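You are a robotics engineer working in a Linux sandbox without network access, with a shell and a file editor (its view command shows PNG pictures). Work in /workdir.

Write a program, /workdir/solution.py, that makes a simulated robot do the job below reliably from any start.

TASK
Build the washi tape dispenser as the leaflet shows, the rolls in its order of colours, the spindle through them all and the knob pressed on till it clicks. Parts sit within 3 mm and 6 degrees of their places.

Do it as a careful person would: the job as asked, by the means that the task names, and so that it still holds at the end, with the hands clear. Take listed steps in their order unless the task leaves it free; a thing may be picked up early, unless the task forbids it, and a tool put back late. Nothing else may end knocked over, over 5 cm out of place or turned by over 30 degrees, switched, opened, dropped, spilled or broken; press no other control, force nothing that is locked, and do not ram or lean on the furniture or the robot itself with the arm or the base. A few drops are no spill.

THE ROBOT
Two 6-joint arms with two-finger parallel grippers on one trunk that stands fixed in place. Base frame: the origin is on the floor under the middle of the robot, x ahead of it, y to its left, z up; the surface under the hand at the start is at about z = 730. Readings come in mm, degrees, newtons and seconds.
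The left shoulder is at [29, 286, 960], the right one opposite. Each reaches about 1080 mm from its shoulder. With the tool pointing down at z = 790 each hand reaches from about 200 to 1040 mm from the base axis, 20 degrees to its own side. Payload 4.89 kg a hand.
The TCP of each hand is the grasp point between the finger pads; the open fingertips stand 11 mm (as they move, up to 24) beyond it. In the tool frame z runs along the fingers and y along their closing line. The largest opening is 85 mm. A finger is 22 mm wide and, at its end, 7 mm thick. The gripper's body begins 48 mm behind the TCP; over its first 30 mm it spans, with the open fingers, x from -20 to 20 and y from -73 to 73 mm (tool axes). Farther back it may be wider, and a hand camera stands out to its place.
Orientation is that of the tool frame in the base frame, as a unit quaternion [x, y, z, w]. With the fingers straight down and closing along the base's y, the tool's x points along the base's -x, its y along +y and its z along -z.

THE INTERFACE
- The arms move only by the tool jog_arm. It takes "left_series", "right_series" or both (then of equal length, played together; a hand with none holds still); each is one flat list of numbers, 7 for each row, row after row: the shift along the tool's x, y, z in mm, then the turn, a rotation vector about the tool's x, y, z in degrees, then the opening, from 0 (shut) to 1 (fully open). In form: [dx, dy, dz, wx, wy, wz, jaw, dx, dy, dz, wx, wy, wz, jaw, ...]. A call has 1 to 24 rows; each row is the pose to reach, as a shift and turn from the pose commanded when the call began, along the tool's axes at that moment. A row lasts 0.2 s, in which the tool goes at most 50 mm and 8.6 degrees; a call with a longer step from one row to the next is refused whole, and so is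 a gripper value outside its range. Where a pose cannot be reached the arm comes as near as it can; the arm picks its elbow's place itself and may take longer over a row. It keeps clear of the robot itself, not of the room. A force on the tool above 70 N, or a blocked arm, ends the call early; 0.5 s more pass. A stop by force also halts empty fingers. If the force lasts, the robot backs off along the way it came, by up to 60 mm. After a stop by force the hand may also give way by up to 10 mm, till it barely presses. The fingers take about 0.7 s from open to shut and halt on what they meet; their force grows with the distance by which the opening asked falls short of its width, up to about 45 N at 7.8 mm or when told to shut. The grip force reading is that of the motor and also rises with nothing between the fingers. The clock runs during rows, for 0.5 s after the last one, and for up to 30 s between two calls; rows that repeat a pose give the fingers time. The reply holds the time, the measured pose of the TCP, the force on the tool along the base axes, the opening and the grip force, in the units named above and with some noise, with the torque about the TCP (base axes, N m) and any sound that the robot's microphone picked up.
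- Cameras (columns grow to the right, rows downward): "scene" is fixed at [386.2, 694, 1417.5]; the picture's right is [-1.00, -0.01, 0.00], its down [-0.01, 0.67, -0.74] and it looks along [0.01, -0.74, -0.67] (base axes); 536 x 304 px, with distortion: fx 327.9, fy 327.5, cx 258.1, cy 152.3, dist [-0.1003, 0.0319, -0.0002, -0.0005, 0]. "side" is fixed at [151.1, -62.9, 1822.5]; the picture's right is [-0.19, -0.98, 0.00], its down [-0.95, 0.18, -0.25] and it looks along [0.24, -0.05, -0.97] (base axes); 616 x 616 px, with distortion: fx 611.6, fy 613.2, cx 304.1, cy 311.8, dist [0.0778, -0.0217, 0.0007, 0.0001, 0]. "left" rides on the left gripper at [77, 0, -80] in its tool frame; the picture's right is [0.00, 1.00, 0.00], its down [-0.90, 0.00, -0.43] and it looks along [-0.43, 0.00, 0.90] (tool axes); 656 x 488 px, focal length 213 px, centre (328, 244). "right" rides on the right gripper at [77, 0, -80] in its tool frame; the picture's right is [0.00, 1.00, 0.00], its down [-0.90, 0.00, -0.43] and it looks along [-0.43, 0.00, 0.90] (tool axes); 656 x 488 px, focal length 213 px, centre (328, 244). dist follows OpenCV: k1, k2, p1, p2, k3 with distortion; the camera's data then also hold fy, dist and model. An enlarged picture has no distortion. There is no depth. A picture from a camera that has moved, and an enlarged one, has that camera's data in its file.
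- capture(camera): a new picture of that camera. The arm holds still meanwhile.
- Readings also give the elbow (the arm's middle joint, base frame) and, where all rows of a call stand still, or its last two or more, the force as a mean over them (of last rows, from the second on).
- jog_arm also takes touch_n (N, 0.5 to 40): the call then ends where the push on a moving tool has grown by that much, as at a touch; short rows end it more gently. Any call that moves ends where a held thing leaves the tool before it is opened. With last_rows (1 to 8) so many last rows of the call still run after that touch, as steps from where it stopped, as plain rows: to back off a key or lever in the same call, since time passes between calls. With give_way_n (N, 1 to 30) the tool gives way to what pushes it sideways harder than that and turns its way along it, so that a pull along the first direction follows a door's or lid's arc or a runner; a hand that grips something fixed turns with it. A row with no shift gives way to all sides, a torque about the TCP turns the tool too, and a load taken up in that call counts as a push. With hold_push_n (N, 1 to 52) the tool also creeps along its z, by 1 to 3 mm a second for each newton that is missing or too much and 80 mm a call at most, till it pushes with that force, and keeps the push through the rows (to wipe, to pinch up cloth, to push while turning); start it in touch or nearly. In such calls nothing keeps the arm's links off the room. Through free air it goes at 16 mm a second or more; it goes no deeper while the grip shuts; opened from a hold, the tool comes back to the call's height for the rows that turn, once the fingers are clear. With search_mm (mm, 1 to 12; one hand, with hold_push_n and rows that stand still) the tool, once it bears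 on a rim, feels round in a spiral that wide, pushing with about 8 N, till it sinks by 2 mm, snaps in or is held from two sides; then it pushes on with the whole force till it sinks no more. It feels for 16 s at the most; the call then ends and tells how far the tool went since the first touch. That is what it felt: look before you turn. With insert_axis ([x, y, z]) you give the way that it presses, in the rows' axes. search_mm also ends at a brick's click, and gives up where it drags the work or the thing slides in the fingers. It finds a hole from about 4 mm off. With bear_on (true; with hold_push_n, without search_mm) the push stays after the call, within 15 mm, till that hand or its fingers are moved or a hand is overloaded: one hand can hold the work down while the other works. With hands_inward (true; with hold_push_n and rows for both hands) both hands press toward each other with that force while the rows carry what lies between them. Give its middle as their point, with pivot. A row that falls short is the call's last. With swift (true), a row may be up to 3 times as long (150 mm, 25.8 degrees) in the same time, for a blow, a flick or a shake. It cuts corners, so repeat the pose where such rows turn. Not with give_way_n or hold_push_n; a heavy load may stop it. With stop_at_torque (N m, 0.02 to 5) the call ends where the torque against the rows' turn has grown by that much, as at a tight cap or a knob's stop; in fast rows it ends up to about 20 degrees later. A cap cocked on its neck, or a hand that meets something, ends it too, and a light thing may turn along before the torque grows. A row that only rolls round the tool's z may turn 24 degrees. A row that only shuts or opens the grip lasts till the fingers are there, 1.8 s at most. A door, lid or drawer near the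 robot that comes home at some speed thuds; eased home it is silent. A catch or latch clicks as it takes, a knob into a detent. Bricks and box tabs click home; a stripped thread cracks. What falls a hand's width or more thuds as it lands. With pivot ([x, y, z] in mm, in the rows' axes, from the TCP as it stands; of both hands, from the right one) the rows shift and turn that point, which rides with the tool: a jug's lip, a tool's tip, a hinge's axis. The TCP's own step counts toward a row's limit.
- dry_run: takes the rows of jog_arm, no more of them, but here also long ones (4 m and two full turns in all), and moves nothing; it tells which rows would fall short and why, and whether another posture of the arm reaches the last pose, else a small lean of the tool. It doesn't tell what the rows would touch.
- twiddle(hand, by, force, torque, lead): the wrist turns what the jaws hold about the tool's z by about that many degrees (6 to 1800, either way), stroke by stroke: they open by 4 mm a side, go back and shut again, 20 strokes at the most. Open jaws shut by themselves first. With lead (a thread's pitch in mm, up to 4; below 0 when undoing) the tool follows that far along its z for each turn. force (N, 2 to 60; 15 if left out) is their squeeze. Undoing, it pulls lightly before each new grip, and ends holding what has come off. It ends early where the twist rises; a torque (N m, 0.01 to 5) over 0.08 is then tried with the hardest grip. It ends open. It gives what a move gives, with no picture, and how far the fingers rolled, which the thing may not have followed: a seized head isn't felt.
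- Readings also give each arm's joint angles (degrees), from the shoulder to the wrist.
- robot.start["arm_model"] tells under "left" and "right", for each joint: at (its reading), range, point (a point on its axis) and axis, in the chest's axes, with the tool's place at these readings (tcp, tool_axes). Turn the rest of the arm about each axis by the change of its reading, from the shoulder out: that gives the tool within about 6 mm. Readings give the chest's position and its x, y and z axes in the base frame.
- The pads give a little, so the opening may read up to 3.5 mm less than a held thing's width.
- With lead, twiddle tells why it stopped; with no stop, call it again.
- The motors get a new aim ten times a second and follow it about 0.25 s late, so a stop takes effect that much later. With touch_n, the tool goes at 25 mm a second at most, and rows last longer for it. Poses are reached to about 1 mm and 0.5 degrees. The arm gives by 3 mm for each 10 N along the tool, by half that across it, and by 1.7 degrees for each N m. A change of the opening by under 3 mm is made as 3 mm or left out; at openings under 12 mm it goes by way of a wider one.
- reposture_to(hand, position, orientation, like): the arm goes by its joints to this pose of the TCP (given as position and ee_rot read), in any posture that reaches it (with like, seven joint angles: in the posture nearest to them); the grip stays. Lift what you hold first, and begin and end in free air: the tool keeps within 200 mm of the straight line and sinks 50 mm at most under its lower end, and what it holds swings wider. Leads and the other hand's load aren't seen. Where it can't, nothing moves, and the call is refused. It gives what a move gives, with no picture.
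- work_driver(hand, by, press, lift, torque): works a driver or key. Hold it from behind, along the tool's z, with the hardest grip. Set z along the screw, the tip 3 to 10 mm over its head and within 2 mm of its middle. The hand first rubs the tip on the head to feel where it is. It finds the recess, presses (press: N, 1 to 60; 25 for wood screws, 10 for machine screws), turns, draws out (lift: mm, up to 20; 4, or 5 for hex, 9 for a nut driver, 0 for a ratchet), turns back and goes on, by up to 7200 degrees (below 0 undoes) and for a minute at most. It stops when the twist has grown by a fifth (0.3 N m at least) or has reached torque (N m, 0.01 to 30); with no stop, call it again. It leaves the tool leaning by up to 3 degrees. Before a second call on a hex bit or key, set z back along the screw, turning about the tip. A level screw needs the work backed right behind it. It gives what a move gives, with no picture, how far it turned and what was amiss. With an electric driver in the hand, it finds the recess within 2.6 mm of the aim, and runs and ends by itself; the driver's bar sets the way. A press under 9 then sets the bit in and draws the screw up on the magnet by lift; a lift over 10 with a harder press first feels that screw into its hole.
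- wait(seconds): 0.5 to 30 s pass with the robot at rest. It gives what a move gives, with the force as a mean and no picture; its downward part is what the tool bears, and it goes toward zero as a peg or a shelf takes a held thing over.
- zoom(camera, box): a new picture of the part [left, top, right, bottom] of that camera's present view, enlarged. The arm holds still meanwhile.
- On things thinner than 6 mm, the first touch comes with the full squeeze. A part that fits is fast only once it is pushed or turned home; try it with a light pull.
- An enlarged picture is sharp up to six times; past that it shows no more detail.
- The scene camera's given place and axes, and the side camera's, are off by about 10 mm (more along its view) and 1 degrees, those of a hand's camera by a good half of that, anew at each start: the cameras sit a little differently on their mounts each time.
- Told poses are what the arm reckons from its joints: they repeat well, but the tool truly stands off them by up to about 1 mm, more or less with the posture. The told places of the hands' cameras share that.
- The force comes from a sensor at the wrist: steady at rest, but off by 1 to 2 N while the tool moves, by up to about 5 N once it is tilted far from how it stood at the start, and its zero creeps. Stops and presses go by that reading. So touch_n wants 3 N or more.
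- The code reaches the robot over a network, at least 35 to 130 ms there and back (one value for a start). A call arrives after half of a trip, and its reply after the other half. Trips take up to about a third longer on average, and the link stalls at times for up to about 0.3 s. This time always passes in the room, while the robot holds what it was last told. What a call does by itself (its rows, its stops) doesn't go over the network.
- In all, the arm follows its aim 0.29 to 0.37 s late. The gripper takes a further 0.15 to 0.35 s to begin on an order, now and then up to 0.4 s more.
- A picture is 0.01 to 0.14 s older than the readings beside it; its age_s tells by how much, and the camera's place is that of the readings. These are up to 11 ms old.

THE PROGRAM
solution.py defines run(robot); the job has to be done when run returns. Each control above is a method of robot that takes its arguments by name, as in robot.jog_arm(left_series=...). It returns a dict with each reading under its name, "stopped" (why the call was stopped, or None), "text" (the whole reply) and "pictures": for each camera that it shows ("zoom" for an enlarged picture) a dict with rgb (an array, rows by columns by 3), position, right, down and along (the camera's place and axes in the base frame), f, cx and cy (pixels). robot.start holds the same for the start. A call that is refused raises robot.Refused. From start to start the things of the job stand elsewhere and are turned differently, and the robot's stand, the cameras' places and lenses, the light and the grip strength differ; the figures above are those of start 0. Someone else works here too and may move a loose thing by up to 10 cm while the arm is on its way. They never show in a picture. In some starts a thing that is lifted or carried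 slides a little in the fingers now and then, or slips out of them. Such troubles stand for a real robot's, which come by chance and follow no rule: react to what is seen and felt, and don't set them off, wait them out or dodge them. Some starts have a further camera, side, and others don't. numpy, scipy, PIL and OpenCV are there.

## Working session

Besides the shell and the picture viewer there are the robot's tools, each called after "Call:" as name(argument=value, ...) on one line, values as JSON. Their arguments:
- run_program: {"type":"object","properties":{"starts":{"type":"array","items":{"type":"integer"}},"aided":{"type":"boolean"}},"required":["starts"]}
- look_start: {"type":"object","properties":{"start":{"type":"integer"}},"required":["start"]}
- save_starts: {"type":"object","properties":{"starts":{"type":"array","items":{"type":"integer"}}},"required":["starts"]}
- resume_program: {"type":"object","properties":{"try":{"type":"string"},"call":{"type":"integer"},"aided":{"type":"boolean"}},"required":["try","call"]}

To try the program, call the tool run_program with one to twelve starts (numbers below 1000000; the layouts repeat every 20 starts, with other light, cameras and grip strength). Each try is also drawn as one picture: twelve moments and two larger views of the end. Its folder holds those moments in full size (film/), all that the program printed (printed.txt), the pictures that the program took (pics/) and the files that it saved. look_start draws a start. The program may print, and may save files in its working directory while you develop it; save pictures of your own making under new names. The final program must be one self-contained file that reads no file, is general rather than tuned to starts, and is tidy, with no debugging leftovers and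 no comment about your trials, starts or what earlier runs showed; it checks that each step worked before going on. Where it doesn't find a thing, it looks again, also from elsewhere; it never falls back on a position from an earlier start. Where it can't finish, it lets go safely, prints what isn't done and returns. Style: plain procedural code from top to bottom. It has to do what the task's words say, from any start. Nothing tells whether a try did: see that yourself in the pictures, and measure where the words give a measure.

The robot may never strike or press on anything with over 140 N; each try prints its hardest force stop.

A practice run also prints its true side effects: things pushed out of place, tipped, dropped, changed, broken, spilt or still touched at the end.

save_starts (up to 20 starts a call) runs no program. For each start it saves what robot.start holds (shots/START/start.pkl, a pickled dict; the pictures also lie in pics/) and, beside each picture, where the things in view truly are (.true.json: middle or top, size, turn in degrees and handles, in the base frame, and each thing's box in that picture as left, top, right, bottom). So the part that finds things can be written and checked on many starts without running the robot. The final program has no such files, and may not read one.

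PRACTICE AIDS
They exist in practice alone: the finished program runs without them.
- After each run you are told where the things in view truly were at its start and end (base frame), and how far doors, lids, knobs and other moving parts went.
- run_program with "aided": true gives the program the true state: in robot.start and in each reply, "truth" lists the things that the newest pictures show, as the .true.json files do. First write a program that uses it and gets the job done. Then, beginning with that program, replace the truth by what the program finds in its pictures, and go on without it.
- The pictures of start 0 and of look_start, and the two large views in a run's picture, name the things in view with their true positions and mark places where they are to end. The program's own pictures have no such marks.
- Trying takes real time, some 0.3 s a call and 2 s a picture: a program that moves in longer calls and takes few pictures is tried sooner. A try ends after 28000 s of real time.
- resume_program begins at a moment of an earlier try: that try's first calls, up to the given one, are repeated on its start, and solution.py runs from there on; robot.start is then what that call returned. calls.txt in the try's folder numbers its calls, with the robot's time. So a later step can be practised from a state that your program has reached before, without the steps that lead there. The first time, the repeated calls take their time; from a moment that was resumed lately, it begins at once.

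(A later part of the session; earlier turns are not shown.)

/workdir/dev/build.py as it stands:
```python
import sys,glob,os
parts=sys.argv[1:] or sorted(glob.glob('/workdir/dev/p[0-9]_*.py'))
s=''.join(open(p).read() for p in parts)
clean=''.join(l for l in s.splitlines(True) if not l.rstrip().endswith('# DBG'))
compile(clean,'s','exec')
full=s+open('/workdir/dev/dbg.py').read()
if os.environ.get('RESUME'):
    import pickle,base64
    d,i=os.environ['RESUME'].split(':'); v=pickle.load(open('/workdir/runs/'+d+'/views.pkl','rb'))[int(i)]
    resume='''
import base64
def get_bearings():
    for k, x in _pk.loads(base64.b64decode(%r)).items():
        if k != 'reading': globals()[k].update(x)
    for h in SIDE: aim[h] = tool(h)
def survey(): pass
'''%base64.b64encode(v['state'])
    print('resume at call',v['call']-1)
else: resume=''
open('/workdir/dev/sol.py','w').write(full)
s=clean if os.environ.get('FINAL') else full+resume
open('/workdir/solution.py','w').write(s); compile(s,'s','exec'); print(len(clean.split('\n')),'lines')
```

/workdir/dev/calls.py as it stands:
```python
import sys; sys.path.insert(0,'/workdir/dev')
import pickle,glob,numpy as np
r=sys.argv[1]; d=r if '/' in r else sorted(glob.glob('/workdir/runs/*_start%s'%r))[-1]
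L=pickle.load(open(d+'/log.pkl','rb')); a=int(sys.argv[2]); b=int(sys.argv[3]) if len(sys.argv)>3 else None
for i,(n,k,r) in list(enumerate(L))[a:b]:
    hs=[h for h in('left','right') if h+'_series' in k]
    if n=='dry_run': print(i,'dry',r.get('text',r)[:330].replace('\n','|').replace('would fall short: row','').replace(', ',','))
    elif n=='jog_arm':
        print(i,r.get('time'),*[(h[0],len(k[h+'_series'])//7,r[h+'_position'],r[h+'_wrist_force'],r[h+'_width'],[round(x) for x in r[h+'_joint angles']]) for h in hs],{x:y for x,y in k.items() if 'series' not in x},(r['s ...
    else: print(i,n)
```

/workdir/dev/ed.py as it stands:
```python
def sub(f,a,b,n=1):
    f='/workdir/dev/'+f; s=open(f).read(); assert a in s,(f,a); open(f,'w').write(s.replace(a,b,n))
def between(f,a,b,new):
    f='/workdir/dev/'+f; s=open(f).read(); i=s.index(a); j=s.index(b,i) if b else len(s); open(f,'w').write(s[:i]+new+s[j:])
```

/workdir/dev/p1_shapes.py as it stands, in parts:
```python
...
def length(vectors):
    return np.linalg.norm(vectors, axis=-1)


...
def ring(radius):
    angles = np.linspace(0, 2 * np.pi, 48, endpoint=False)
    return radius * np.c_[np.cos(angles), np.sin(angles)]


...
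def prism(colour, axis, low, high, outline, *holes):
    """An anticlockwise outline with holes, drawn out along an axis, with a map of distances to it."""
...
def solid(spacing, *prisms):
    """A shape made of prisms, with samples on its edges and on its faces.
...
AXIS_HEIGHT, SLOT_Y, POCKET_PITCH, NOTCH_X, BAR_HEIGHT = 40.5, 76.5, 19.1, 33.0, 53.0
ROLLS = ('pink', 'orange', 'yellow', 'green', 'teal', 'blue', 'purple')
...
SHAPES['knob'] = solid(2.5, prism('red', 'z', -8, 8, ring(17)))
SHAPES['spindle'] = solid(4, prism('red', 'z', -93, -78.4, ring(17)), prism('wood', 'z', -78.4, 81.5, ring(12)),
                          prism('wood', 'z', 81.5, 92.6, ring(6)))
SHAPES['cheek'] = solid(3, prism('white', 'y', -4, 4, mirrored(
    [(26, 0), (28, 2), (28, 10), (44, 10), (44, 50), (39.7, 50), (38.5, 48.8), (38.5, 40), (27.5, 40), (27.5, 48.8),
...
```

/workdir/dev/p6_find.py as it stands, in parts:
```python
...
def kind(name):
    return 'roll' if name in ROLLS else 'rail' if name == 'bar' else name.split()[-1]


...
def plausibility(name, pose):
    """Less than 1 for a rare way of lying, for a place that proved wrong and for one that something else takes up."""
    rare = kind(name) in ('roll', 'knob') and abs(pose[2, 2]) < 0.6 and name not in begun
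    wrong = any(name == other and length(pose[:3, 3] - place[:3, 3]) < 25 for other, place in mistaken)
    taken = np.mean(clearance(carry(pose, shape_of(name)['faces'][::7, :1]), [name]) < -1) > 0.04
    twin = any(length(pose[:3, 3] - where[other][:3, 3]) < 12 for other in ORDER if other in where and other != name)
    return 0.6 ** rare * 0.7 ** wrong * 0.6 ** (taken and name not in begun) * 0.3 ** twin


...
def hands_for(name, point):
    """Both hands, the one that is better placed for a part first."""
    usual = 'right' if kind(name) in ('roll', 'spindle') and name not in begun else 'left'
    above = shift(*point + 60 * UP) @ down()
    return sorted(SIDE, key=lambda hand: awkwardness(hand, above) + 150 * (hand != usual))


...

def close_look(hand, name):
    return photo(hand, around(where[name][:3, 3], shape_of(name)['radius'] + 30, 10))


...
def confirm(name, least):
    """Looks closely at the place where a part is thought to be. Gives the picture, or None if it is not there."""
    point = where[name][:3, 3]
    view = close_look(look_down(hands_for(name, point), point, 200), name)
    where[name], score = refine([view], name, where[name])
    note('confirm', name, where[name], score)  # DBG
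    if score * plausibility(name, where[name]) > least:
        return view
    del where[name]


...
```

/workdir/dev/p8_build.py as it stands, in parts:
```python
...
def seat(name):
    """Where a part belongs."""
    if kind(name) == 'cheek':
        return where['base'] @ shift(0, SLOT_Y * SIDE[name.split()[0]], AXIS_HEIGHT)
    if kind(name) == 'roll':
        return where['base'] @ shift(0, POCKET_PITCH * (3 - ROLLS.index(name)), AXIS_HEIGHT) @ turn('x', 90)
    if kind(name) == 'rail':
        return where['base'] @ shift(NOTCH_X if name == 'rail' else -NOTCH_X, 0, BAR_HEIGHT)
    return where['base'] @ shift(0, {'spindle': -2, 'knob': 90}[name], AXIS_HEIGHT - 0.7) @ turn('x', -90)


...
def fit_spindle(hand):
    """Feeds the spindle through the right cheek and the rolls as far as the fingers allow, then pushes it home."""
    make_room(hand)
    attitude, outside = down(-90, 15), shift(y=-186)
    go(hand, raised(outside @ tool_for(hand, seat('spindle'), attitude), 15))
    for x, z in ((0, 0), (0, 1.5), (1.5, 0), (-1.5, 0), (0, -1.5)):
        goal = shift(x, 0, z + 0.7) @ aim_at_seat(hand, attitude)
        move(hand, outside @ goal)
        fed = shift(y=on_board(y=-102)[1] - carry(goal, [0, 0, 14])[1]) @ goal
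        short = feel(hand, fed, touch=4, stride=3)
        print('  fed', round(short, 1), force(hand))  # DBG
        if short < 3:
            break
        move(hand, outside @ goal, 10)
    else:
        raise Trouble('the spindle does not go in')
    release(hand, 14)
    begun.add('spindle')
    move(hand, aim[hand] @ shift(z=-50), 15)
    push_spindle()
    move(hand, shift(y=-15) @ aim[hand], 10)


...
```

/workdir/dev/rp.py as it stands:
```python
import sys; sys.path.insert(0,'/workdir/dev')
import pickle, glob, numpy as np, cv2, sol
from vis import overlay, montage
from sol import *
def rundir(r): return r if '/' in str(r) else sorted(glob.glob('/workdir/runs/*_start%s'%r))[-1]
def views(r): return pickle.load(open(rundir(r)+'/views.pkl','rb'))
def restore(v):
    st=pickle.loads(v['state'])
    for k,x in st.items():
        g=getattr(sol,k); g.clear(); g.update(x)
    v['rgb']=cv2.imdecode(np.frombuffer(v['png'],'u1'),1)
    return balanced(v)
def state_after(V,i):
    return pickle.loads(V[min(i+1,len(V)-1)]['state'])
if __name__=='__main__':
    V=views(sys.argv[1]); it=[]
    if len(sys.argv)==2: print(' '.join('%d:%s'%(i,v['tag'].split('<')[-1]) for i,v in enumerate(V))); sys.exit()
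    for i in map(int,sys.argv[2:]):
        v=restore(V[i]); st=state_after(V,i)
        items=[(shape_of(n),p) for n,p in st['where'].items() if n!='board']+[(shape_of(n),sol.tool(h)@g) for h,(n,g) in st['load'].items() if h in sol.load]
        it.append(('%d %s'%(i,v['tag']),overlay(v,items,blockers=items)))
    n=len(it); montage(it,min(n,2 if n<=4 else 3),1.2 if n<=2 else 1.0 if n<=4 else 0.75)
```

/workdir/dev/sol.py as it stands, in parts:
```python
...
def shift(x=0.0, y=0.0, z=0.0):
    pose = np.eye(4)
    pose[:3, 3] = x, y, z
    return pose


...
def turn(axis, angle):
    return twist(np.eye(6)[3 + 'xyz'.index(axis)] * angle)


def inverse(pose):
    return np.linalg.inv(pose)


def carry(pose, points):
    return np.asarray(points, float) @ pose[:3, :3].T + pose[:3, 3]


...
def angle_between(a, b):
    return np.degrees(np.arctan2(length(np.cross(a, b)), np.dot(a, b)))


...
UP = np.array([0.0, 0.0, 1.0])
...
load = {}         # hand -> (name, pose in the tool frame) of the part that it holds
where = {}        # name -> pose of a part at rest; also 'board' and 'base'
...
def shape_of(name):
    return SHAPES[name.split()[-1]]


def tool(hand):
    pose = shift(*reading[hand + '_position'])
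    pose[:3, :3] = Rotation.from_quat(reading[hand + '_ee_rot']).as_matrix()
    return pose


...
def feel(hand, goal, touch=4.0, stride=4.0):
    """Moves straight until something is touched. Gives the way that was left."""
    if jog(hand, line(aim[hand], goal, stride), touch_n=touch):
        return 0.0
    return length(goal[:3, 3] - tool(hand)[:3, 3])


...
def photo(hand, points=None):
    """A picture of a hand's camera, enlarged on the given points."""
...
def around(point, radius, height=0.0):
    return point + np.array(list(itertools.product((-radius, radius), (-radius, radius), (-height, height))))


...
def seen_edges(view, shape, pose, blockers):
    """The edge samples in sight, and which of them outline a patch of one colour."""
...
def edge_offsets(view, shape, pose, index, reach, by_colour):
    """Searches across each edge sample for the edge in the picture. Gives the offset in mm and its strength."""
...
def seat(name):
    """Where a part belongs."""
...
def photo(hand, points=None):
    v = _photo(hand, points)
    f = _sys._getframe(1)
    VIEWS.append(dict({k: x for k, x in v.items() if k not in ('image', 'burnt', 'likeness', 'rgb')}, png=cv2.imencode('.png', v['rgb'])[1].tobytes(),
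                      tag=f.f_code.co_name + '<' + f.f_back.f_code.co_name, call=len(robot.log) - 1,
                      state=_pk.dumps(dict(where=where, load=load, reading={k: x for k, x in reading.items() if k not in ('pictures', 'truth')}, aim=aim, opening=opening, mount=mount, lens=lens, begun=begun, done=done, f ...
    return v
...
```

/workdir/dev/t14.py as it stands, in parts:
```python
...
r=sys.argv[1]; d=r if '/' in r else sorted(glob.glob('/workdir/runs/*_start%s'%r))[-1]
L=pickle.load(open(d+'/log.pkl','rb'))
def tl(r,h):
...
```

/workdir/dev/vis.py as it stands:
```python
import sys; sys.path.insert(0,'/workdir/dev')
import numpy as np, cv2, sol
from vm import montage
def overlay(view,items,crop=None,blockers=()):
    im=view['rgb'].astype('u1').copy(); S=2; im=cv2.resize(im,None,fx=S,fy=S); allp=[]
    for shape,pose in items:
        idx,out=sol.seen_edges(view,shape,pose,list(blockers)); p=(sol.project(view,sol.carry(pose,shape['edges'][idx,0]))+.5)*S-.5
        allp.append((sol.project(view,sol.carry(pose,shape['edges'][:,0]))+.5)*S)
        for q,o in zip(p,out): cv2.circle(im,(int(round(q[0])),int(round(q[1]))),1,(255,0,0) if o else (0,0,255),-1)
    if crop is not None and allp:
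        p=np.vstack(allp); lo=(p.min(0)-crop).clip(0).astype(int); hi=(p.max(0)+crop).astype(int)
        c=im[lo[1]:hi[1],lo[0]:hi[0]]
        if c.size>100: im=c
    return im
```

```bash
cd /workdir; cat runs/015_start3/trace.txt | cut -c1-200; python3 dev/rp.py 3; python3 dev/calls.py 3 8 50 | cut -c1-200
```

```text
  confirm spindle 0.74 [ 495.5 -166.8  755.1] tilt 88 [ 0.5 -0.8 -0.9] t789 v0 c3
  hover spindle 0.72 [ 495.6 -166.8  754.8] tilt 89 [ 0.6 -0.8 -1.2] t795 v1 c7
  took spindle right 23.6 [-0.1  0.2 -0.5 -0.2  0.3 -0.2]
  held spindle 0.91 [ 0.   0.6 -0.2] [59.5 -0.2 30.4] [58.8  0.  31.3]
  base [-0.7 -0.3  0.  -0.  -0.   0. ] 0.55
  fed 119.8 [0.9 0.2 0. ]
  held spindle 0.94 [-0.   0.5  0.1] [59.9  0.1 29.5] [59.5 -0.2 30.4]
  base [-0.7 -0.2  0.  -0.  -0.   0. ] 0.00
  fed 0.0 [ 1.  -0.3 -0.2]
  pushed 0.0 [ 0.9 -0.7  0.7]
  confirm spindle 0.46 [ 365.7 -172.3  777.5] tilt 90 [ 0.7  0.7 -1.5] t842 v4 c34
  confirm spindle 0.40 [ 327.  -162.2  755. ] tilt 90 [-38.   10.8 -24. ] t848 v6 c40
  seated? spindle [-38.2   9.8 -22.8] [-0.  -0.8 -0. ]
848 s: no hand can get at the spindle
  confirm spindle 0.39 [ 327.6 -162.1  755. ] tilt 90 [-37.4  10.9 -24. ] t849 v7 c43
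  confirm spindle 0.71 [ 333.8 -162.3  753. ] tilt 90 [-31.2  10.7 -26. ] t855 v9 c49
  seated? spindle [-31.5   9.7 -24.8] [-0.4  0.6  0. ]
855 s: no hand can get at the spindle
  confirm spindle 0.61 [ 333.8 -162.4  752.9] tilt 90 [-31.2  10.6 -26.1] t856 v10 c52
  seated? spindle [-31.4   9.6 -25. ] [-0.4  0.7 -0. ]
856 s: no hand can get at the spindle
  confirm spindle 0.58 [ 334.  -162.6  752.9] tilt 90 [-31.   10.4 -26.1] t858 v11 c55
  seated? spindle [-31.3   9.5 -24.9] [-0.4  0.7 -0. ]
858 s: no hand can get at the spindle
  confirm spindle 0.69 [ 334.5 -162.5  752.4] tilt 90 [-30.5  10.5 -26.6] t859 v12 c58
  seated? spindle [-30.7   9.6 -25.4] [-0.4  1.   0. ]
859 s: no hand can get at the spindle
  confirm spindle 0.63 [ 334.5 -162.5  752.4] tilt 90 [-30.5  10.5 -26.6] t860 v13 c61
  seated? spindle [-30.8   9.5 -25.4] [-0.4  1.   0. ]
860 s: no hand can get at the spindle
  confirm spindle 0.65 [ 334.8 -162.5  752.4] tilt 90 [-30.2  10.5 -26.6] t862 v14 c64
  seated? spindle [-30.5   9.5 -25.4] [-0.4  1.2  0. ]
862 s: no hand can get at the spindle
not done from here on: spindle
end 865.0
0:confirm 1:take 2:aim_at_seat 3:aim_at_seat 4:confirm 5:advance 6:confirm 7:confirm 8:advance 9:confirm 10:confirm 11:confirm 12:confirm 13:confirm 14:confirm
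8 dry every row is in reach
9 796.9 ('r', 1, [495.8, -244.6, 812.9], [1.2, 0.2, 0.7], 38.0, [-3, 15, 0, 131, 145, 74, 87]) {} 
10 800.0 ('r', 12, [495.4, -231.9, 769.1], [1.4, 0.1, 0.6], 38.0, [-2, 22, 0, 132, 154, 74, 88]) {'touch_n': 5} 
11 801.5 ('r', 1, [495.5, -231.9, 768.9], [1.0, 0.0, 1.1], 23.6, [-1, 22, 0, 132, 153, 75, 89]) {} 
12 802.8 ('r', 3, [495.5, -232.2, 798.8], [1.0, 0.1, -0.6], 23.6, [-1, 17, 0, 131, 147, 75, 89]) {} 
13 dry every row is in reach
14 805.6 ('r', 10, [365.6, -423.7, 808.8], [1.0, 0.3, 0.5], 23.6, [-38, -5, 0, 151, 137, 78, 52]) {} 
15 zoom
16 806.9 ('r', 1, [365.2, -422.6, 793.2], [0.6, 0.1, 0.2], 23.6, [-37, -1, 0, 152, 142, 79, 52]) {} 
17 809.8 ('r', 20, [365.5, -395.0, 793.6], [0.9, 0.2, 0.0], 23.6, [-32, -2, 0, 153, 143, 78, 57]) {'touch_n': 4} stopped in row 12 (right hand): the force on the tool changed by as mu
18 811.1 ('r', 3, [365.5, -424.0, 793.3], [0.9, 0.3, 0.0], 23.6, [-37, -1, 0, 152, 142, 79, 52]) {} 
19 zoom
20 812.4 ('r', 1, [365.5, -424.1, 794.1], [1.1, 0.3, -0.1], 23.6, [-37, -1, 0, 152, 142, 79, 52]) {} 
21 817.1 ('r', 20, [365.6, -363.7, 794.3], [1.1, -0.3, 0.2], 23.6, [-26, -2, 0, 153, 145, 77, 63]) {'touch_n': 4} 
22 821.8 ('r', 20, [365.6, -305.3, 793.8], [0.7, -0.1, -0.4], 23.6, [-15, 0, 0, 153, 150, 77, 74]) {'touch_n': 4} 
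23 824.5 ('r', 10, [365.5, -275.2, 794.1], [1.0, -0.3, -0.2], 23.6, [-9, 2, 0, 152, 152, 76, 81]) {'touch_n': 4} 
24 825.8 ('r', 1, [364.8, -274.4, 794.0], [1.1, -0.2, 0.5], 37.2, [-9, 2, 0, 152, 152, 76, 81]) {} 
25 827.3 ('r', 4, [364.5, -286.6, 843.5], [0.8, 0.1, 0.2], 37.6, [-11, -10, 0, 149, 136, 76, 78]) {} 
26 dry every row is in reach
27 828.9 ('r', 4, [365.2, -337.8, 798.9], [0.9, 0.0, 0.5], 0.0, [-22, -2, 0, 153, 145, 76, 67]) {} 
28 833.4 ('r', 19, [365.4, -282.4, 799.1], [0.9, -0.7, 0.7], 0.0, [-11, 0, 0, 152, 149, 75, 78]) {'touch_n': 8} 
29 834.5 ('r', 2, [365.1, -296.9, 799.1], [1.1, 0.3, 0.4], 0.0, [-14, 0, 0, 152, 148, 76, 75]) {} 
30 dry every row is in reach
31 838.6 ('r', 17, [420.0, -530.1, 930.2], [0.1, -0.1, 0.5], 0.0, [-38, -11, 0, 132, 121, 90, -38]) {} 
32 dry every row is in reach
33 841.9 ('l', 12, [398.4, -206.0, 897.7], [-0.8, -0.1, -0.3], 55.9, [51, 35, 0, 80, 115, 90, 6]) {} 
34 zoom
35 dry every row is in reach
36 844.8 ('l', 9, [399.0, -171.5, 948.0], [-1.0, -0.3, -0.5], 55.9, [49, 29, 0, 83, 112, 90, 49]) {} 
37 capture
38 dry every row is in reach
39 847.6 ('l', 4, [374.6, -160.4, 875.2], [-0.5, -0.1, -0.3], 55.9, [50, 30, 0, 92, 122, 90, 50]) {} 
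40 zoom
41 dry every row is in reach
42 848.9 ('l', 1, [374.3, -161.8, 875.2], [-0.8, 0.1, -0.6], 55.9, [50, 30, 0, 92, 122, 90, 50]) {} 
43 zoom
44 dry every row is in reach
45 851.8 ('l', 9, [350.1, -138.6, 948.1], [-0.2, -0.2, -0.4], 55.9, [50, 22, 0, 93, 115, 90, 95]) {} 
46 capture
47 dry every row is in reach
48 854.8 ('l', 4, [366.0, -127.3, 874.1], [-0.4, 0.3, 0.0], 55.9, [48, 27, 0, 98, 125, 90, 94]) {} 
49 zoom
```

```bash
cd /workdir; python3 dev/rp.py 3 2 3 4 9
```

```text
(no output)
```

View /tmp/a.png

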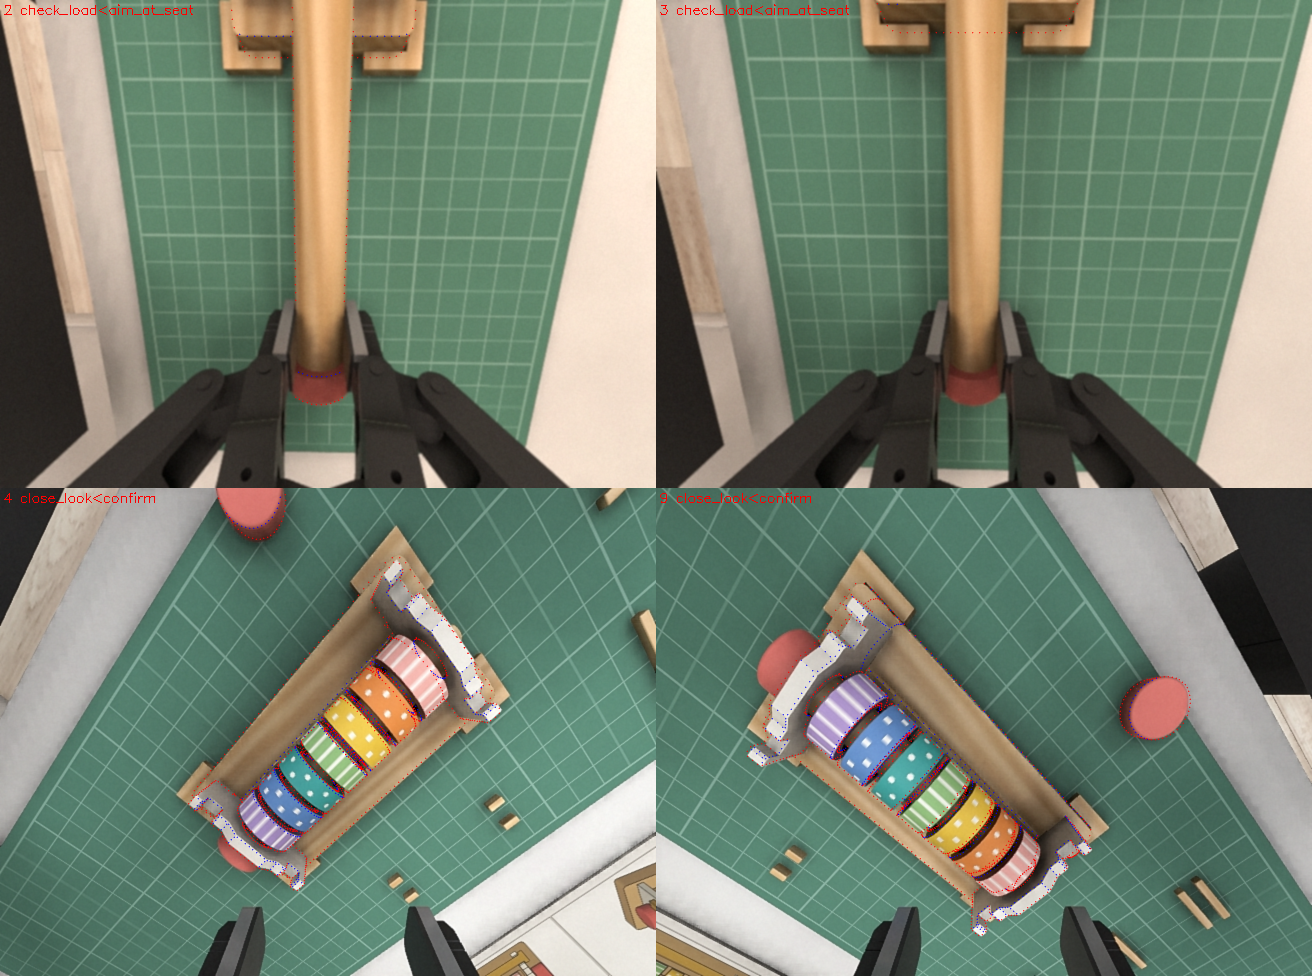

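```bash
cd /workdir; cat > dev/t16.py <<'E'
from rp import *
np.set_printoptions(suppress=True,precision=2)
V=views(3); L=pickle.load(open(rundir(3)+'/log.pkl','rb'))
def tl(r,h):
    p=shift(*r[h+'_position']); p[:3,:3]=Rotation.from_quat(r[h+'_ee_rot']).as_matrix(); return p
true=shift(495,-166,756)@turn('x',-90)
g=inverse(tl(L[11][2],'right'))@true
print('true grip',g[:3,3],g[:3,2])
for i in (2,3):
    v=restore(V[i]); st=state_after(V,i); 
    print([t for t in L[V[i]['call']][2].get('truth',[]) if 'spindle' in t['name']])
    e=v['tool']@st['load']['right'][1]; t=v['tool']@g
    print('est',e[:3,3],e[:3,2],'rigid',t[:3,3],t[:3,2], 'tip',carry(e,[0,0,81]),carry(t,[0,0,81]), sol.seat('spindle')[:3,3])
    sh=shape_of('spindle')
    idx,out=seen_edges(v,sh,t,[])
    f,s,n,sc=edge_offsets(v,sh,t,idx,1.5,False)
    P=sh['edges'][idx,0]
    for z0,z1 in ((-94,-90),(-90,-79),(-79,-78),(-60,-30),(-30,0),(0,30),(30,60),(60,90)):
        m=(P[:,2]>z0)&(P[:,2]<=z1)&out
        if m.sum(): print(z0,z1,m.sum(),'L',np.median(f[m&(n[:,0]<0)]).round(2),'R',np.median(f[m&(n[:,0]>0)]).round(2),s[m].mean().round(2))
for c in (16,17,21,22,23): print(c, L[c][2]['right_torque'], L[c][2]['right_wrist_force'], angle_between(tl(L[c][2],'right')[:3,2],-UP))
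E
cd dev; python3 t16.py 2>&1 | grep -v -i warn
```

```text
true grip [60.04 -0.5  30.07] [ 0.96 -0.    0.27]
[{'name': 'wooden spindle', 'centre': [365.0, -357.0, 795.0], 'size': [34.0, 34.0, 186.0], 'yaw': 145.0, 'tilt': 91, 'foot_top_z': [777.0, 813.0]}]
est [ 365.36 -358.32  794.79] [-0.    1.    0.01] rigid [ 365.1  -357.93  795.24] [-0.    1.   -0.01] tip [ 365.09 -277.33  795.63] [ 365.04 -276.94  794.43] [ 365.33 -172.22  777.99]
-94 -90 13 L -1.41 R -1.2 0.65
-60 -30 10 L -0.37 R 0.42 0.7
-30 0 16 L -0.27 R 0.33 0.7
0 30 14 L -0.12 R 0.22 0.72
30 60 16 L -0.06 R 0.18 0.79
60 90 6 L -0.31 R 0.04 0.58
[{'name': 'wooden spindle', 'centre': [365.0, -358.0, 780.0], 'size': [34.0, 34.0, 186.0], 'yaw': 149.0, 'tilt': 91, 'foot_top_z': [761.0, 798.0]}]
Traceback (most recent call last):
  File "/workdir/dev/t16.py", line 12, in <module>
    e=v['tool']@st['load']['right'][1]; t=v['tool']@g
                ~~~~~~~~~~^^^^^^^^^
KeyError: 'right'
```

```bash
cd /workdir/dev; python3 - <<'E'
from ed import *
between('p1_shapes.py',"SHAPES['spindle'] =","SHAPES['cheek']","""SHAPES['spindle'] = solid(4, prism('red', 'z', -91, -77.6, ring(17)), prism('wood', 'z', -77.6, 81.5, ring(12)),
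                          prism('wood', 'z', 81.5, 92.6, ring(6)))
""")
sub('p8_build.py',"{'spindle': -2, 'knob': 90}[name], AXIS_HEIGHT - 0.7)","{'spindle': -3, 'knob': 89}[name], AXIS_HEIGHT - 0.3)")
sub('p6_find.py','''    rare = kind(name) in''','''    if name in begun and length((pose - seat(name))[:3, 3]) < 12:
        return 1.0
    rare = kind(name) in''')
sub('p6_find.py',"usual = 'right' if kind(name) in ('roll', 'spindle') and name not in begun else 'left'","usual = 'right' if name == 'spindle' or name in ROLLS and name not in begun else 'left'")
between('p6_find.py','def close_look(','def survey','''def focus(name):
    """The middle and the radius of what there is to see of a part: of a spindle that is in, only the head."""
    if name == 'spindle' and name in begun:
        return carry(where[name], [0, 0, -90]), 25
    return where[name][:3, 3], shape_of(name)['radius']


def close_look(hand, name):
    point, radius = focus(name)
    return photo(hand, around(point, radius + 30, 10))


''')
sub('p6_find.py',"    point = where[name][:3, 3]\n    view = close_look","    point, _ = focus(name)\n    view = close_look")
sub('p8_build.py',"goal = shift(x, 0, z + 0.7) @ aim_at_seat","goal = shift(x, 0, z + 1) @ aim_at_seat")
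sub('p8_build.py',"short = feel(hand, fed, touch=4, stride=3)","short = feel(hand, fed, touch=6, stride=4)")
E
RESUME=014_start3:94 python3 build.py
```

```text
resume at call 563
1387 lines
```

Call:
resume_program(try="014_start3", call=563, aided=true)

```text
start 3: the program ran to its end; ended at 1007 s after 153 calls; force stops 0; side effects: none; picture: runs/016_start3/film.png
truly, at the start (base frame, mm): white cheek middle [370.0, 50.0, 766.0], turned 0.0 degrees; white cheek middle [290.0, 50.0, 766.0], turned 0.0 degrees; pink washi roll middle [232.0, -513.0, 745.0], turned -144.0 degrees; orange washi roll middle [229.0, -31.0, 745.0], turned 47.0 degrees; yellow washi roll middle [522.0, -324.0, 745.0], turned 173.0 degrees; green washi roll middle [308.0, -358.0, 745.0], turned -166.0 degrees; teal washi roll middle [318.0, -581.0, 743.0], turned -13.0 degrees; blue washi roll middle [425.0, -496.0, 745.0], turned 99.0 degrees; purple washi roll middle [255.0, -228.0, 745.0], turned -125.0 degrees; wooden spindle middle [495.0, -166.0, 756.0], turned -87.0 degrees; gold front bar middle [343.0, 224.0, 744.0], turned -19.0 degrees; wooden back rail middle [517.0, 161.0, 744.0], turned 110.0 degrees; red end knob middle [241.0, -109.0, 746.0], turned 92.0 degrees; red ribbon reel middle [500.0, -670.0, 739.0], turned -90.0 degrees; blue ribbon reel middle [595.0, -665.0, 739.0], turned -90.0 degrees; white ribbon reel middle [552.0, -732.0, 739.0], turned -90.0 degrees
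truly, at the end (base frame, mm): white cheek middle [365.0, -247.0, 774.0], turned -90.0 degrees; white cheek middle [366.0, -94.0, 774.0], turned 90.0 degrees; pink washi roll middle [365.0, -112.0, 779.0], turned -180.0 degrees; orange washi roll middle [365.0, -131.0, 779.0], turned 0.0 degrees; yellow washi roll middle [365.0, -151.0, 779.0], turned -180.0 degrees; green washi roll middle [365.0, -171.0, 779.0], turned -180.0 degrees; teal washi roll middle [365.0, -190.0, 779.0], turned -180.0 degrees; blue washi roll middle [365.0, -209.0, 779.0], turned -180.0 degrees; purple washi roll middle [365.0, -229.0, 779.0], turned 0.0 degrees; wooden spindle middle [365.0, -174.0, 779.0], turned 180.0 degrees; gold front bar middle [332.0, -170.0, 792.0], turned -90.0 degrees; wooden back rail middle [398.0, -170.0, 792.0], turned 90.0 degrees; red end knob middle [366.0, -82.0, 779.0], turned 180.0 degrees; shut purple tin middle [500.0, 330.0, 740.0], turned -78.0 degrees; red ribbon reel middle [500.0, -670.0, 739.0], turned -90.0 degrees; blue ribbon reel middle [595.0, -665.0, 739.0], turned -90.0 degrees
964 s: no hand can get at the bar
969 s: no hand can get at the bar
980 s: the bar is no longer where it was
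989 s: no hand can get at the bar
996 s: no hand can get at the bar
1001 s: no hand can get at the bar
1003 s: no hand can get at the bar
not done from here on: bar
end 1006.7
```

```bash
cd /workdir; cat $(ls -d runs/*_start3|tail -1)/trace.txt | cut -c1-200; python3 dev/rp.py 3
```

```text
  confirm spindle 0.83 [ 495.3 -167.1  756.6] tilt 89 [ 0.3 -1.1  0.6] t789 v0 c3
  hover spindle 0.80 [ 495.4 -167.   756.3] tilt 90 [ 0.4 -1.   0.3] t795 v1 c7
  took spindle right 23.9 [-0.2  0.1  0.1  0.1  0.4  0.2]
  held spindle 0.93 [-0.   1.1  0.1] [58.5  0.3 31.5] [58.7 -0.  31.9]
  base [-0.5 -0.4  0.  -0.  -0.   0. ] 0.48
  fed 0.0 [ 0.7 -0.2  0.2]
  pushed 0.0 [ 1.1 -0.5  0.5]
  confirm spindle 0.79 [ 365.6 -175.1  778.2] tilt 90 [ 0.6 -1.1 -0.8] t828 v3 c27
  seated? spindle [ 0.2 -2.   0. ] [ 0.  -0.2 -0. ]
  confirm knob 0.98 [ 241.8 -108.5  743.7] tilt 1 [ 0.8  0.5 -2.3] t835 v4 c32
  hover knob 0.82 [ 241.8 -108.7  745. ] tilt 0 [ 0.8  0.3 -1. ] t840 v5 c36
  took knob left 33.4 [ 0.1  0.1 -0.6 -0.1  0.1  0.1]
  pushed 0.0 [1.1 0.1 0.6]
  held knob 0.90 [-0.   1.8  0. ] [-4.4 -0.1 23. ] [-2.9 -0.  24. ]
  base [ 0.1  1.  -0.1 -0.  -0.  -0.1] 0.69
  knob on 0 0 -2.0 [-0.2 -1.2  0.1] [-0.8  3.6 -0.2]
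   press 5.2 -4.9 [365.7, -64.1, 794.0] [366.0, -284.4, 799.1] False
   press 9.9 -8.1 [366.1, -64.5, 794.2] [365.6, -284.5, 799.2] False
   press 10.5 -9.2 [366.1, -64.4, 794.1] [366.0, -284.3, 799.3] False
   press 13.5 -9.9 [366.1, -64.7, 794.3] [366.1, -284.4, 799.4] False
   press 15.1 -12.0 [366.1, -64.6, 794.1] [365.9, -284.3, 799.6] False
   press 19.1 -13.3 [366.1, -65.0, 794.2] [365.9, -284.5, 799.2] False
   >> call 57 ['heard: snap']
   press 19.9 -13.6 [366.0, -66.0, 794.6] [365.8, -284.4, 799.2] True
  confirm knob 0.98 [366.1 -82.9 778.5] tilt 92 [ 1.1 -0.9 -0.5] t887 v7 c66
  seated? knob [ 0.  -3.1  0.5] [ 1.6  0.8 -0. ]
  confirm rail 0.89 [517.8 161.4 742.5] tilt 1 [ 0.8  0.4 -1.5] t890 v8 c69
  hover rail 0.91 [517.5 162.  742. ] tilt 1 [ 0.5  1.  -2. ] t893 v9 c72
  took rail left 9.9 [-0.   0.3  0.  -0.2 -0.  -0. ]
  bar width 9.9
  held rail 0.73 [ 0.   0.9 -0.1] [-0.6 -0.1 22.6] [-0.  -0.  23.5]
  base [ 0.1  1.3  0.4 -0.   0.  -0. ] 0.65
  lower rail 0 [ 0.2 -0.5 -0.3] [-0.6 -0.4  0.6]
  confirm rail 0.80 [ 399.6 -169.8  791.2] tilt 4 [ 1.6  0.2 -0.8] t916 v11 c90
  seated? rail [ 0.5 -1.3 -0.2] [ 0.9 -4.2 -0.1]
  confirm bar 0.79 [345.  225.5 742.2] tilt 11 [ 2.   1.5 -1.8] t920 v12 c93
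  hover bar 0.82 [344.4 226.3 739.4] tilt 11 [ 1.4  2.3 -4.6] t925 v13 c96
  took bar left 9.9 [ 0.4  0.3 -0.1 -0.1 -0.2 -0.2]
  bar width 9.9
  held bar 0.84 [-0.   0.7  0.1] [-0.7 -0.2 26.7] [ 0.4  0.  27.2]
  base [-0.2  0.9  0.   0.  -0.  -0.1] 0.66
  lower bar 0 [ 0.1 -0.4  3.9] [-0.6 -0.5 -1.3]
  held bar 0.77 [ 0.  -1.1 -0.1] [-0.5 -0.1 27. ] [-0.7 -0.2 26.7]
  base [-0.1  0.6  0.   0.   0.  -0.2] 0.70
  lower bar 0.6 [ 0.4 -0.2  0.9] [-0.5  0.1 -0.7]
  confirm bar 0.83 [ 334.7 -169.8  791. ] tilt 12 [ 2.7  0.2 -1. ] t959 v16 c119
  seated? bar [ 1.9 -0.6 -0.1] [ -0.6 -11.8  -0.1]
  hover bar 0.80 [ 334.9 -170.6  789.9] tilt 11 [ 2.9 -0.6 -2.1] t964 v17 c122
964 s: no hand can get at the bar
  confirm bar 0.80 [ 335.  -169.9  789. ] tilt 12 [ 3.   0.1 -3. ] t969 v18 c125
  seated? bar [ 2.2 -0.7 -2. ] [  1.3 -11.8   0. ]
969 s: no hand can get at the bar
  confirm bar 0.86 [ 335.  -169.8  788. ] tilt 12 [ 3.   0.2 -4. ] t971 v19 c128
  seated? bar [ 2.2 -0.6 -3. ] [  1.9 -11.7   0.2]
  hover bar 0.39 [ 334.9 -169.2  788. ] tilt 12 [ 2.9  0.8 -4. ] t980 v20 c134
980 s: the bar is no longer where it was
  confirm bar 0.84 [ 335.3 -169.3  787.9] tilt 12 [ 3.3  0.7 -4.1] t989 v21 c139
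  seated? bar [ 2.5 -0.1 -3.1] [  1.9 -11.4   0.2]
989 s: no hand can get at the bar
  confirm bar 0.85 [ 335.5 -168.8  786.1] tilt 11 [ 3.5  1.2 -5.9] t991 v22 c142
  seated? bar [ 2.7  0.4 -5. ] [  1.8 -11.1   0.1]
  hover bar 0.77 [ 334.8 -171.   789.2] tilt 10 [ 2.8 -1.  -2.8] t996 v23 c145
996 s: no hand can get at the bar
  confirm bar 0.87 [ 334.8 -171.1  789.2] tilt 10 [ 2.8 -1.1 -2.8] t1001 v24 c148
  seated? bar [ 2.  -1.9 -1.8] [  0.  -10.3   0.1]
1001 s: no hand can get at the bar
  confirm bar 0.83 [ 335.1 -171.1  789.1] tilt 10 [ 3.1 -1.1 -2.9] t1003 v25 c151
  seated? bar [ 2.3 -1.9 -2. ] [  0.  -10.3   0.1]
1003 s: no hand can get at the bar
not done from here on: bar
end 1006.7
0:confirm 1:take 2:aim_at_seat 3:confirm 4:confirm 5:take 6:aim_at_seat 7:confirm 8:confirm 9:take 10:aim_at_seat 11:confirm 12:confirm 13:take 14:aim_at_seat 15:aim_at_seat 16:confirm 17:take 18:confirm 19:confirm 20:take 21:confirm 22:confirm 23:take 24:confirm 25:confirm
```

View /workdir/runs/016_start3/film.png

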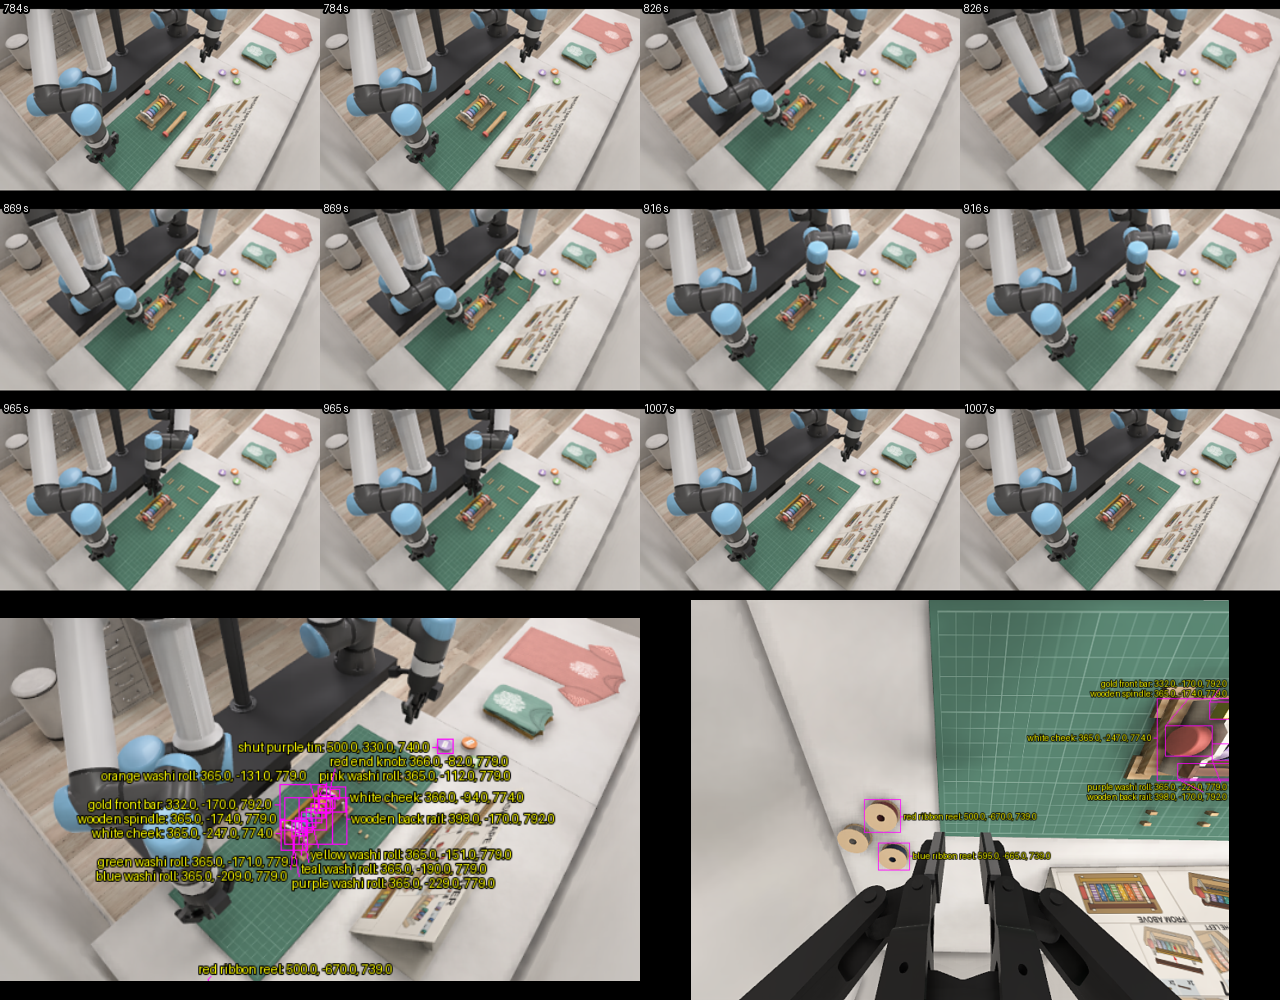

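```bash
cd /workdir; python3 dev/rp.py 3 12 14 16 11; cp /tmp/a.png /tmp/b.png; python3 - <<'E'
import pickle
L=pickle.load(open('/workdir/runs/016_start3/log.pkl','rb'))
for c in (27,66,90,93,96,119,151):
    for t in L[c][2].get('truth',[]):
        if any(k in t['name'] for k in ('bar','rail','knob','spindle','cheek','base')) and (c in(66,119) or 'bar' in t['name']): print(c,t)
E
```

```text
27 {'name': 'gold front bar', 'centre': [343.0, 224.0, 744.0], 'size': [175.0, 16.0, 12.0], 'yaw': -19.0, 'tilt': 0, 'foot_top_z': [738.0, 750.0]}
66 {'name': 'white cheek', 'centre': [366.0, -247.0, 774.0], 'size': [8.0, 88.0, 57.0], 'yaw': -90.0, 'tilt': 0, 'foot_top_z': [746.0, 803.0]}
66 {'name': 'white cheek', 'centre': [365.0, -94.0, 774.0], 'size': [8.0, 88.0, 57.0], 'yaw': 90.0, 'tilt': 0, 'foot_top_z': [746.0, 803.0]}
66 {'name': 'wooden spindle', 'centre': [365.0, -174.0, 779.0], 'size': [34.0, 34.0, 186.0], 'yaw': -179.0, 'tilt': 90, 'foot_top_z': [762.0, 796.0]}
66 {'name': 'gold front bar', 'centre': [343.0, 224.0, 744.0], 'size': [175.0, 16.0, 12.0], 'yaw': -19.0, 'tilt': 0, 'foot_top_z': [738.0, 750.0]}
66 {'name': 'wooden back rail', 'centre': [517.0, 161.0, 744.0], 'size': [175.0, 16.0, 12.0], 'yaw': 110.0, 'tilt': 0, 'foot_top_z': [738.0, 750.0]}
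66 {'name': 'red end knob', 'centre': [365.0, -82.0, 779.0], 'size': [34.0, 34.0, 16.0], 'yaw': -180.0, 'tilt': 90, 'foot_top_z': [756.0, 801.0]}
66 {'name': 'dispenser base', 'centre': [365.0, -170.0, 752.0], 'size': [196.0, 100.0, 28.0], 'yaw': -90.0, 'tilt': 0, 'foot_top_z': [738.0, 766.0]}
90 {'name': 'gold front bar', 'centre': [343.0, 224.0, 744.0], 'size': [175.0, 16.0, 12.0], 'yaw': -19.0, 'tilt': 0, 'foot_top_z': [738.0, 750.0]}
93 {'name': 'gold front bar', 'centre': [343.0, 224.0, 744.0], 'size': [175.0, 16.0, 12.0], 'yaw': -19.0, 'tilt': 0, 'foot_top_z': [738.0, 750.0]}
96 {'name': 'gold front bar', 'centre': [343.0, 224.0, 744.0], 'size': [175.0, 16.0, 12.0], 'yaw': -19.0, 'tilt': 0, 'foot_top_z': [738.0, 750.0]}
119 {'name': 'white cheek', 'centre': [365.0, -247.0, 774.0], 'size': [8.0, 88.0, 57.0], 'yaw': -90.0, 'tilt': 0, 'foot_top_z': [746.0, 803.0]}
119 {'name': 'white cheek', 'centre': [366.0, -94.0, 774.0], 'size': [8.0, 88.0, 57.0], 'yaw': 90.0, 'tilt': 0, 'foot_top_z': [746.0, 803.0]}
119 {'name': 'wooden spindle', 'centre': [365.0, -174.0, 779.0], 'size': [34.0, 34.0, 186.0], 'yaw': 180.0, 'tilt': 90, 'foot_top_z': [762.0, 796.0]}
119 {'name': 'gold front bar', 'centre': [332.0, -170.0, 792.0], 'size': [175.0, 16.0, 12.0], 'yaw': -90.0, 'tilt': 0, 'foot_top_z': [786.0, 798.0]}
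119 {'name': 'wooden back rail', 'centre': [398.0, -170.0, 792.0], 'size': [175.0, 16.0, 12.0], 'yaw': 90.0, 'tilt': 0, 'foot_top_z': [786.0, 798.0]}
119 {'name': 'red end knob', 'centre': [366.0, -82.0, 779.0], 'size': [34.0, 34.0, 16.0], 'yaw': 180.0, 'tilt': 90, 'foot_top_z': [756.0, 801.0]}
119 {'name': 'dispenser base', 'centre': [365.0, -171.0, 752.0], 'size': [196.0, 100.0, 28.0], 'yaw': -90.0, 'tilt': 0, 'foot_top_z': [738.0, 766.0]}
151 {'name': 'gold front bar', 'centre': [332.0, -170.0, 792.0], 'size': [175.0, 16.0, 12.0], 'yaw': -90.0, 'tilt': 0, 'foot_top_z': [786.0, 798.0]}
```

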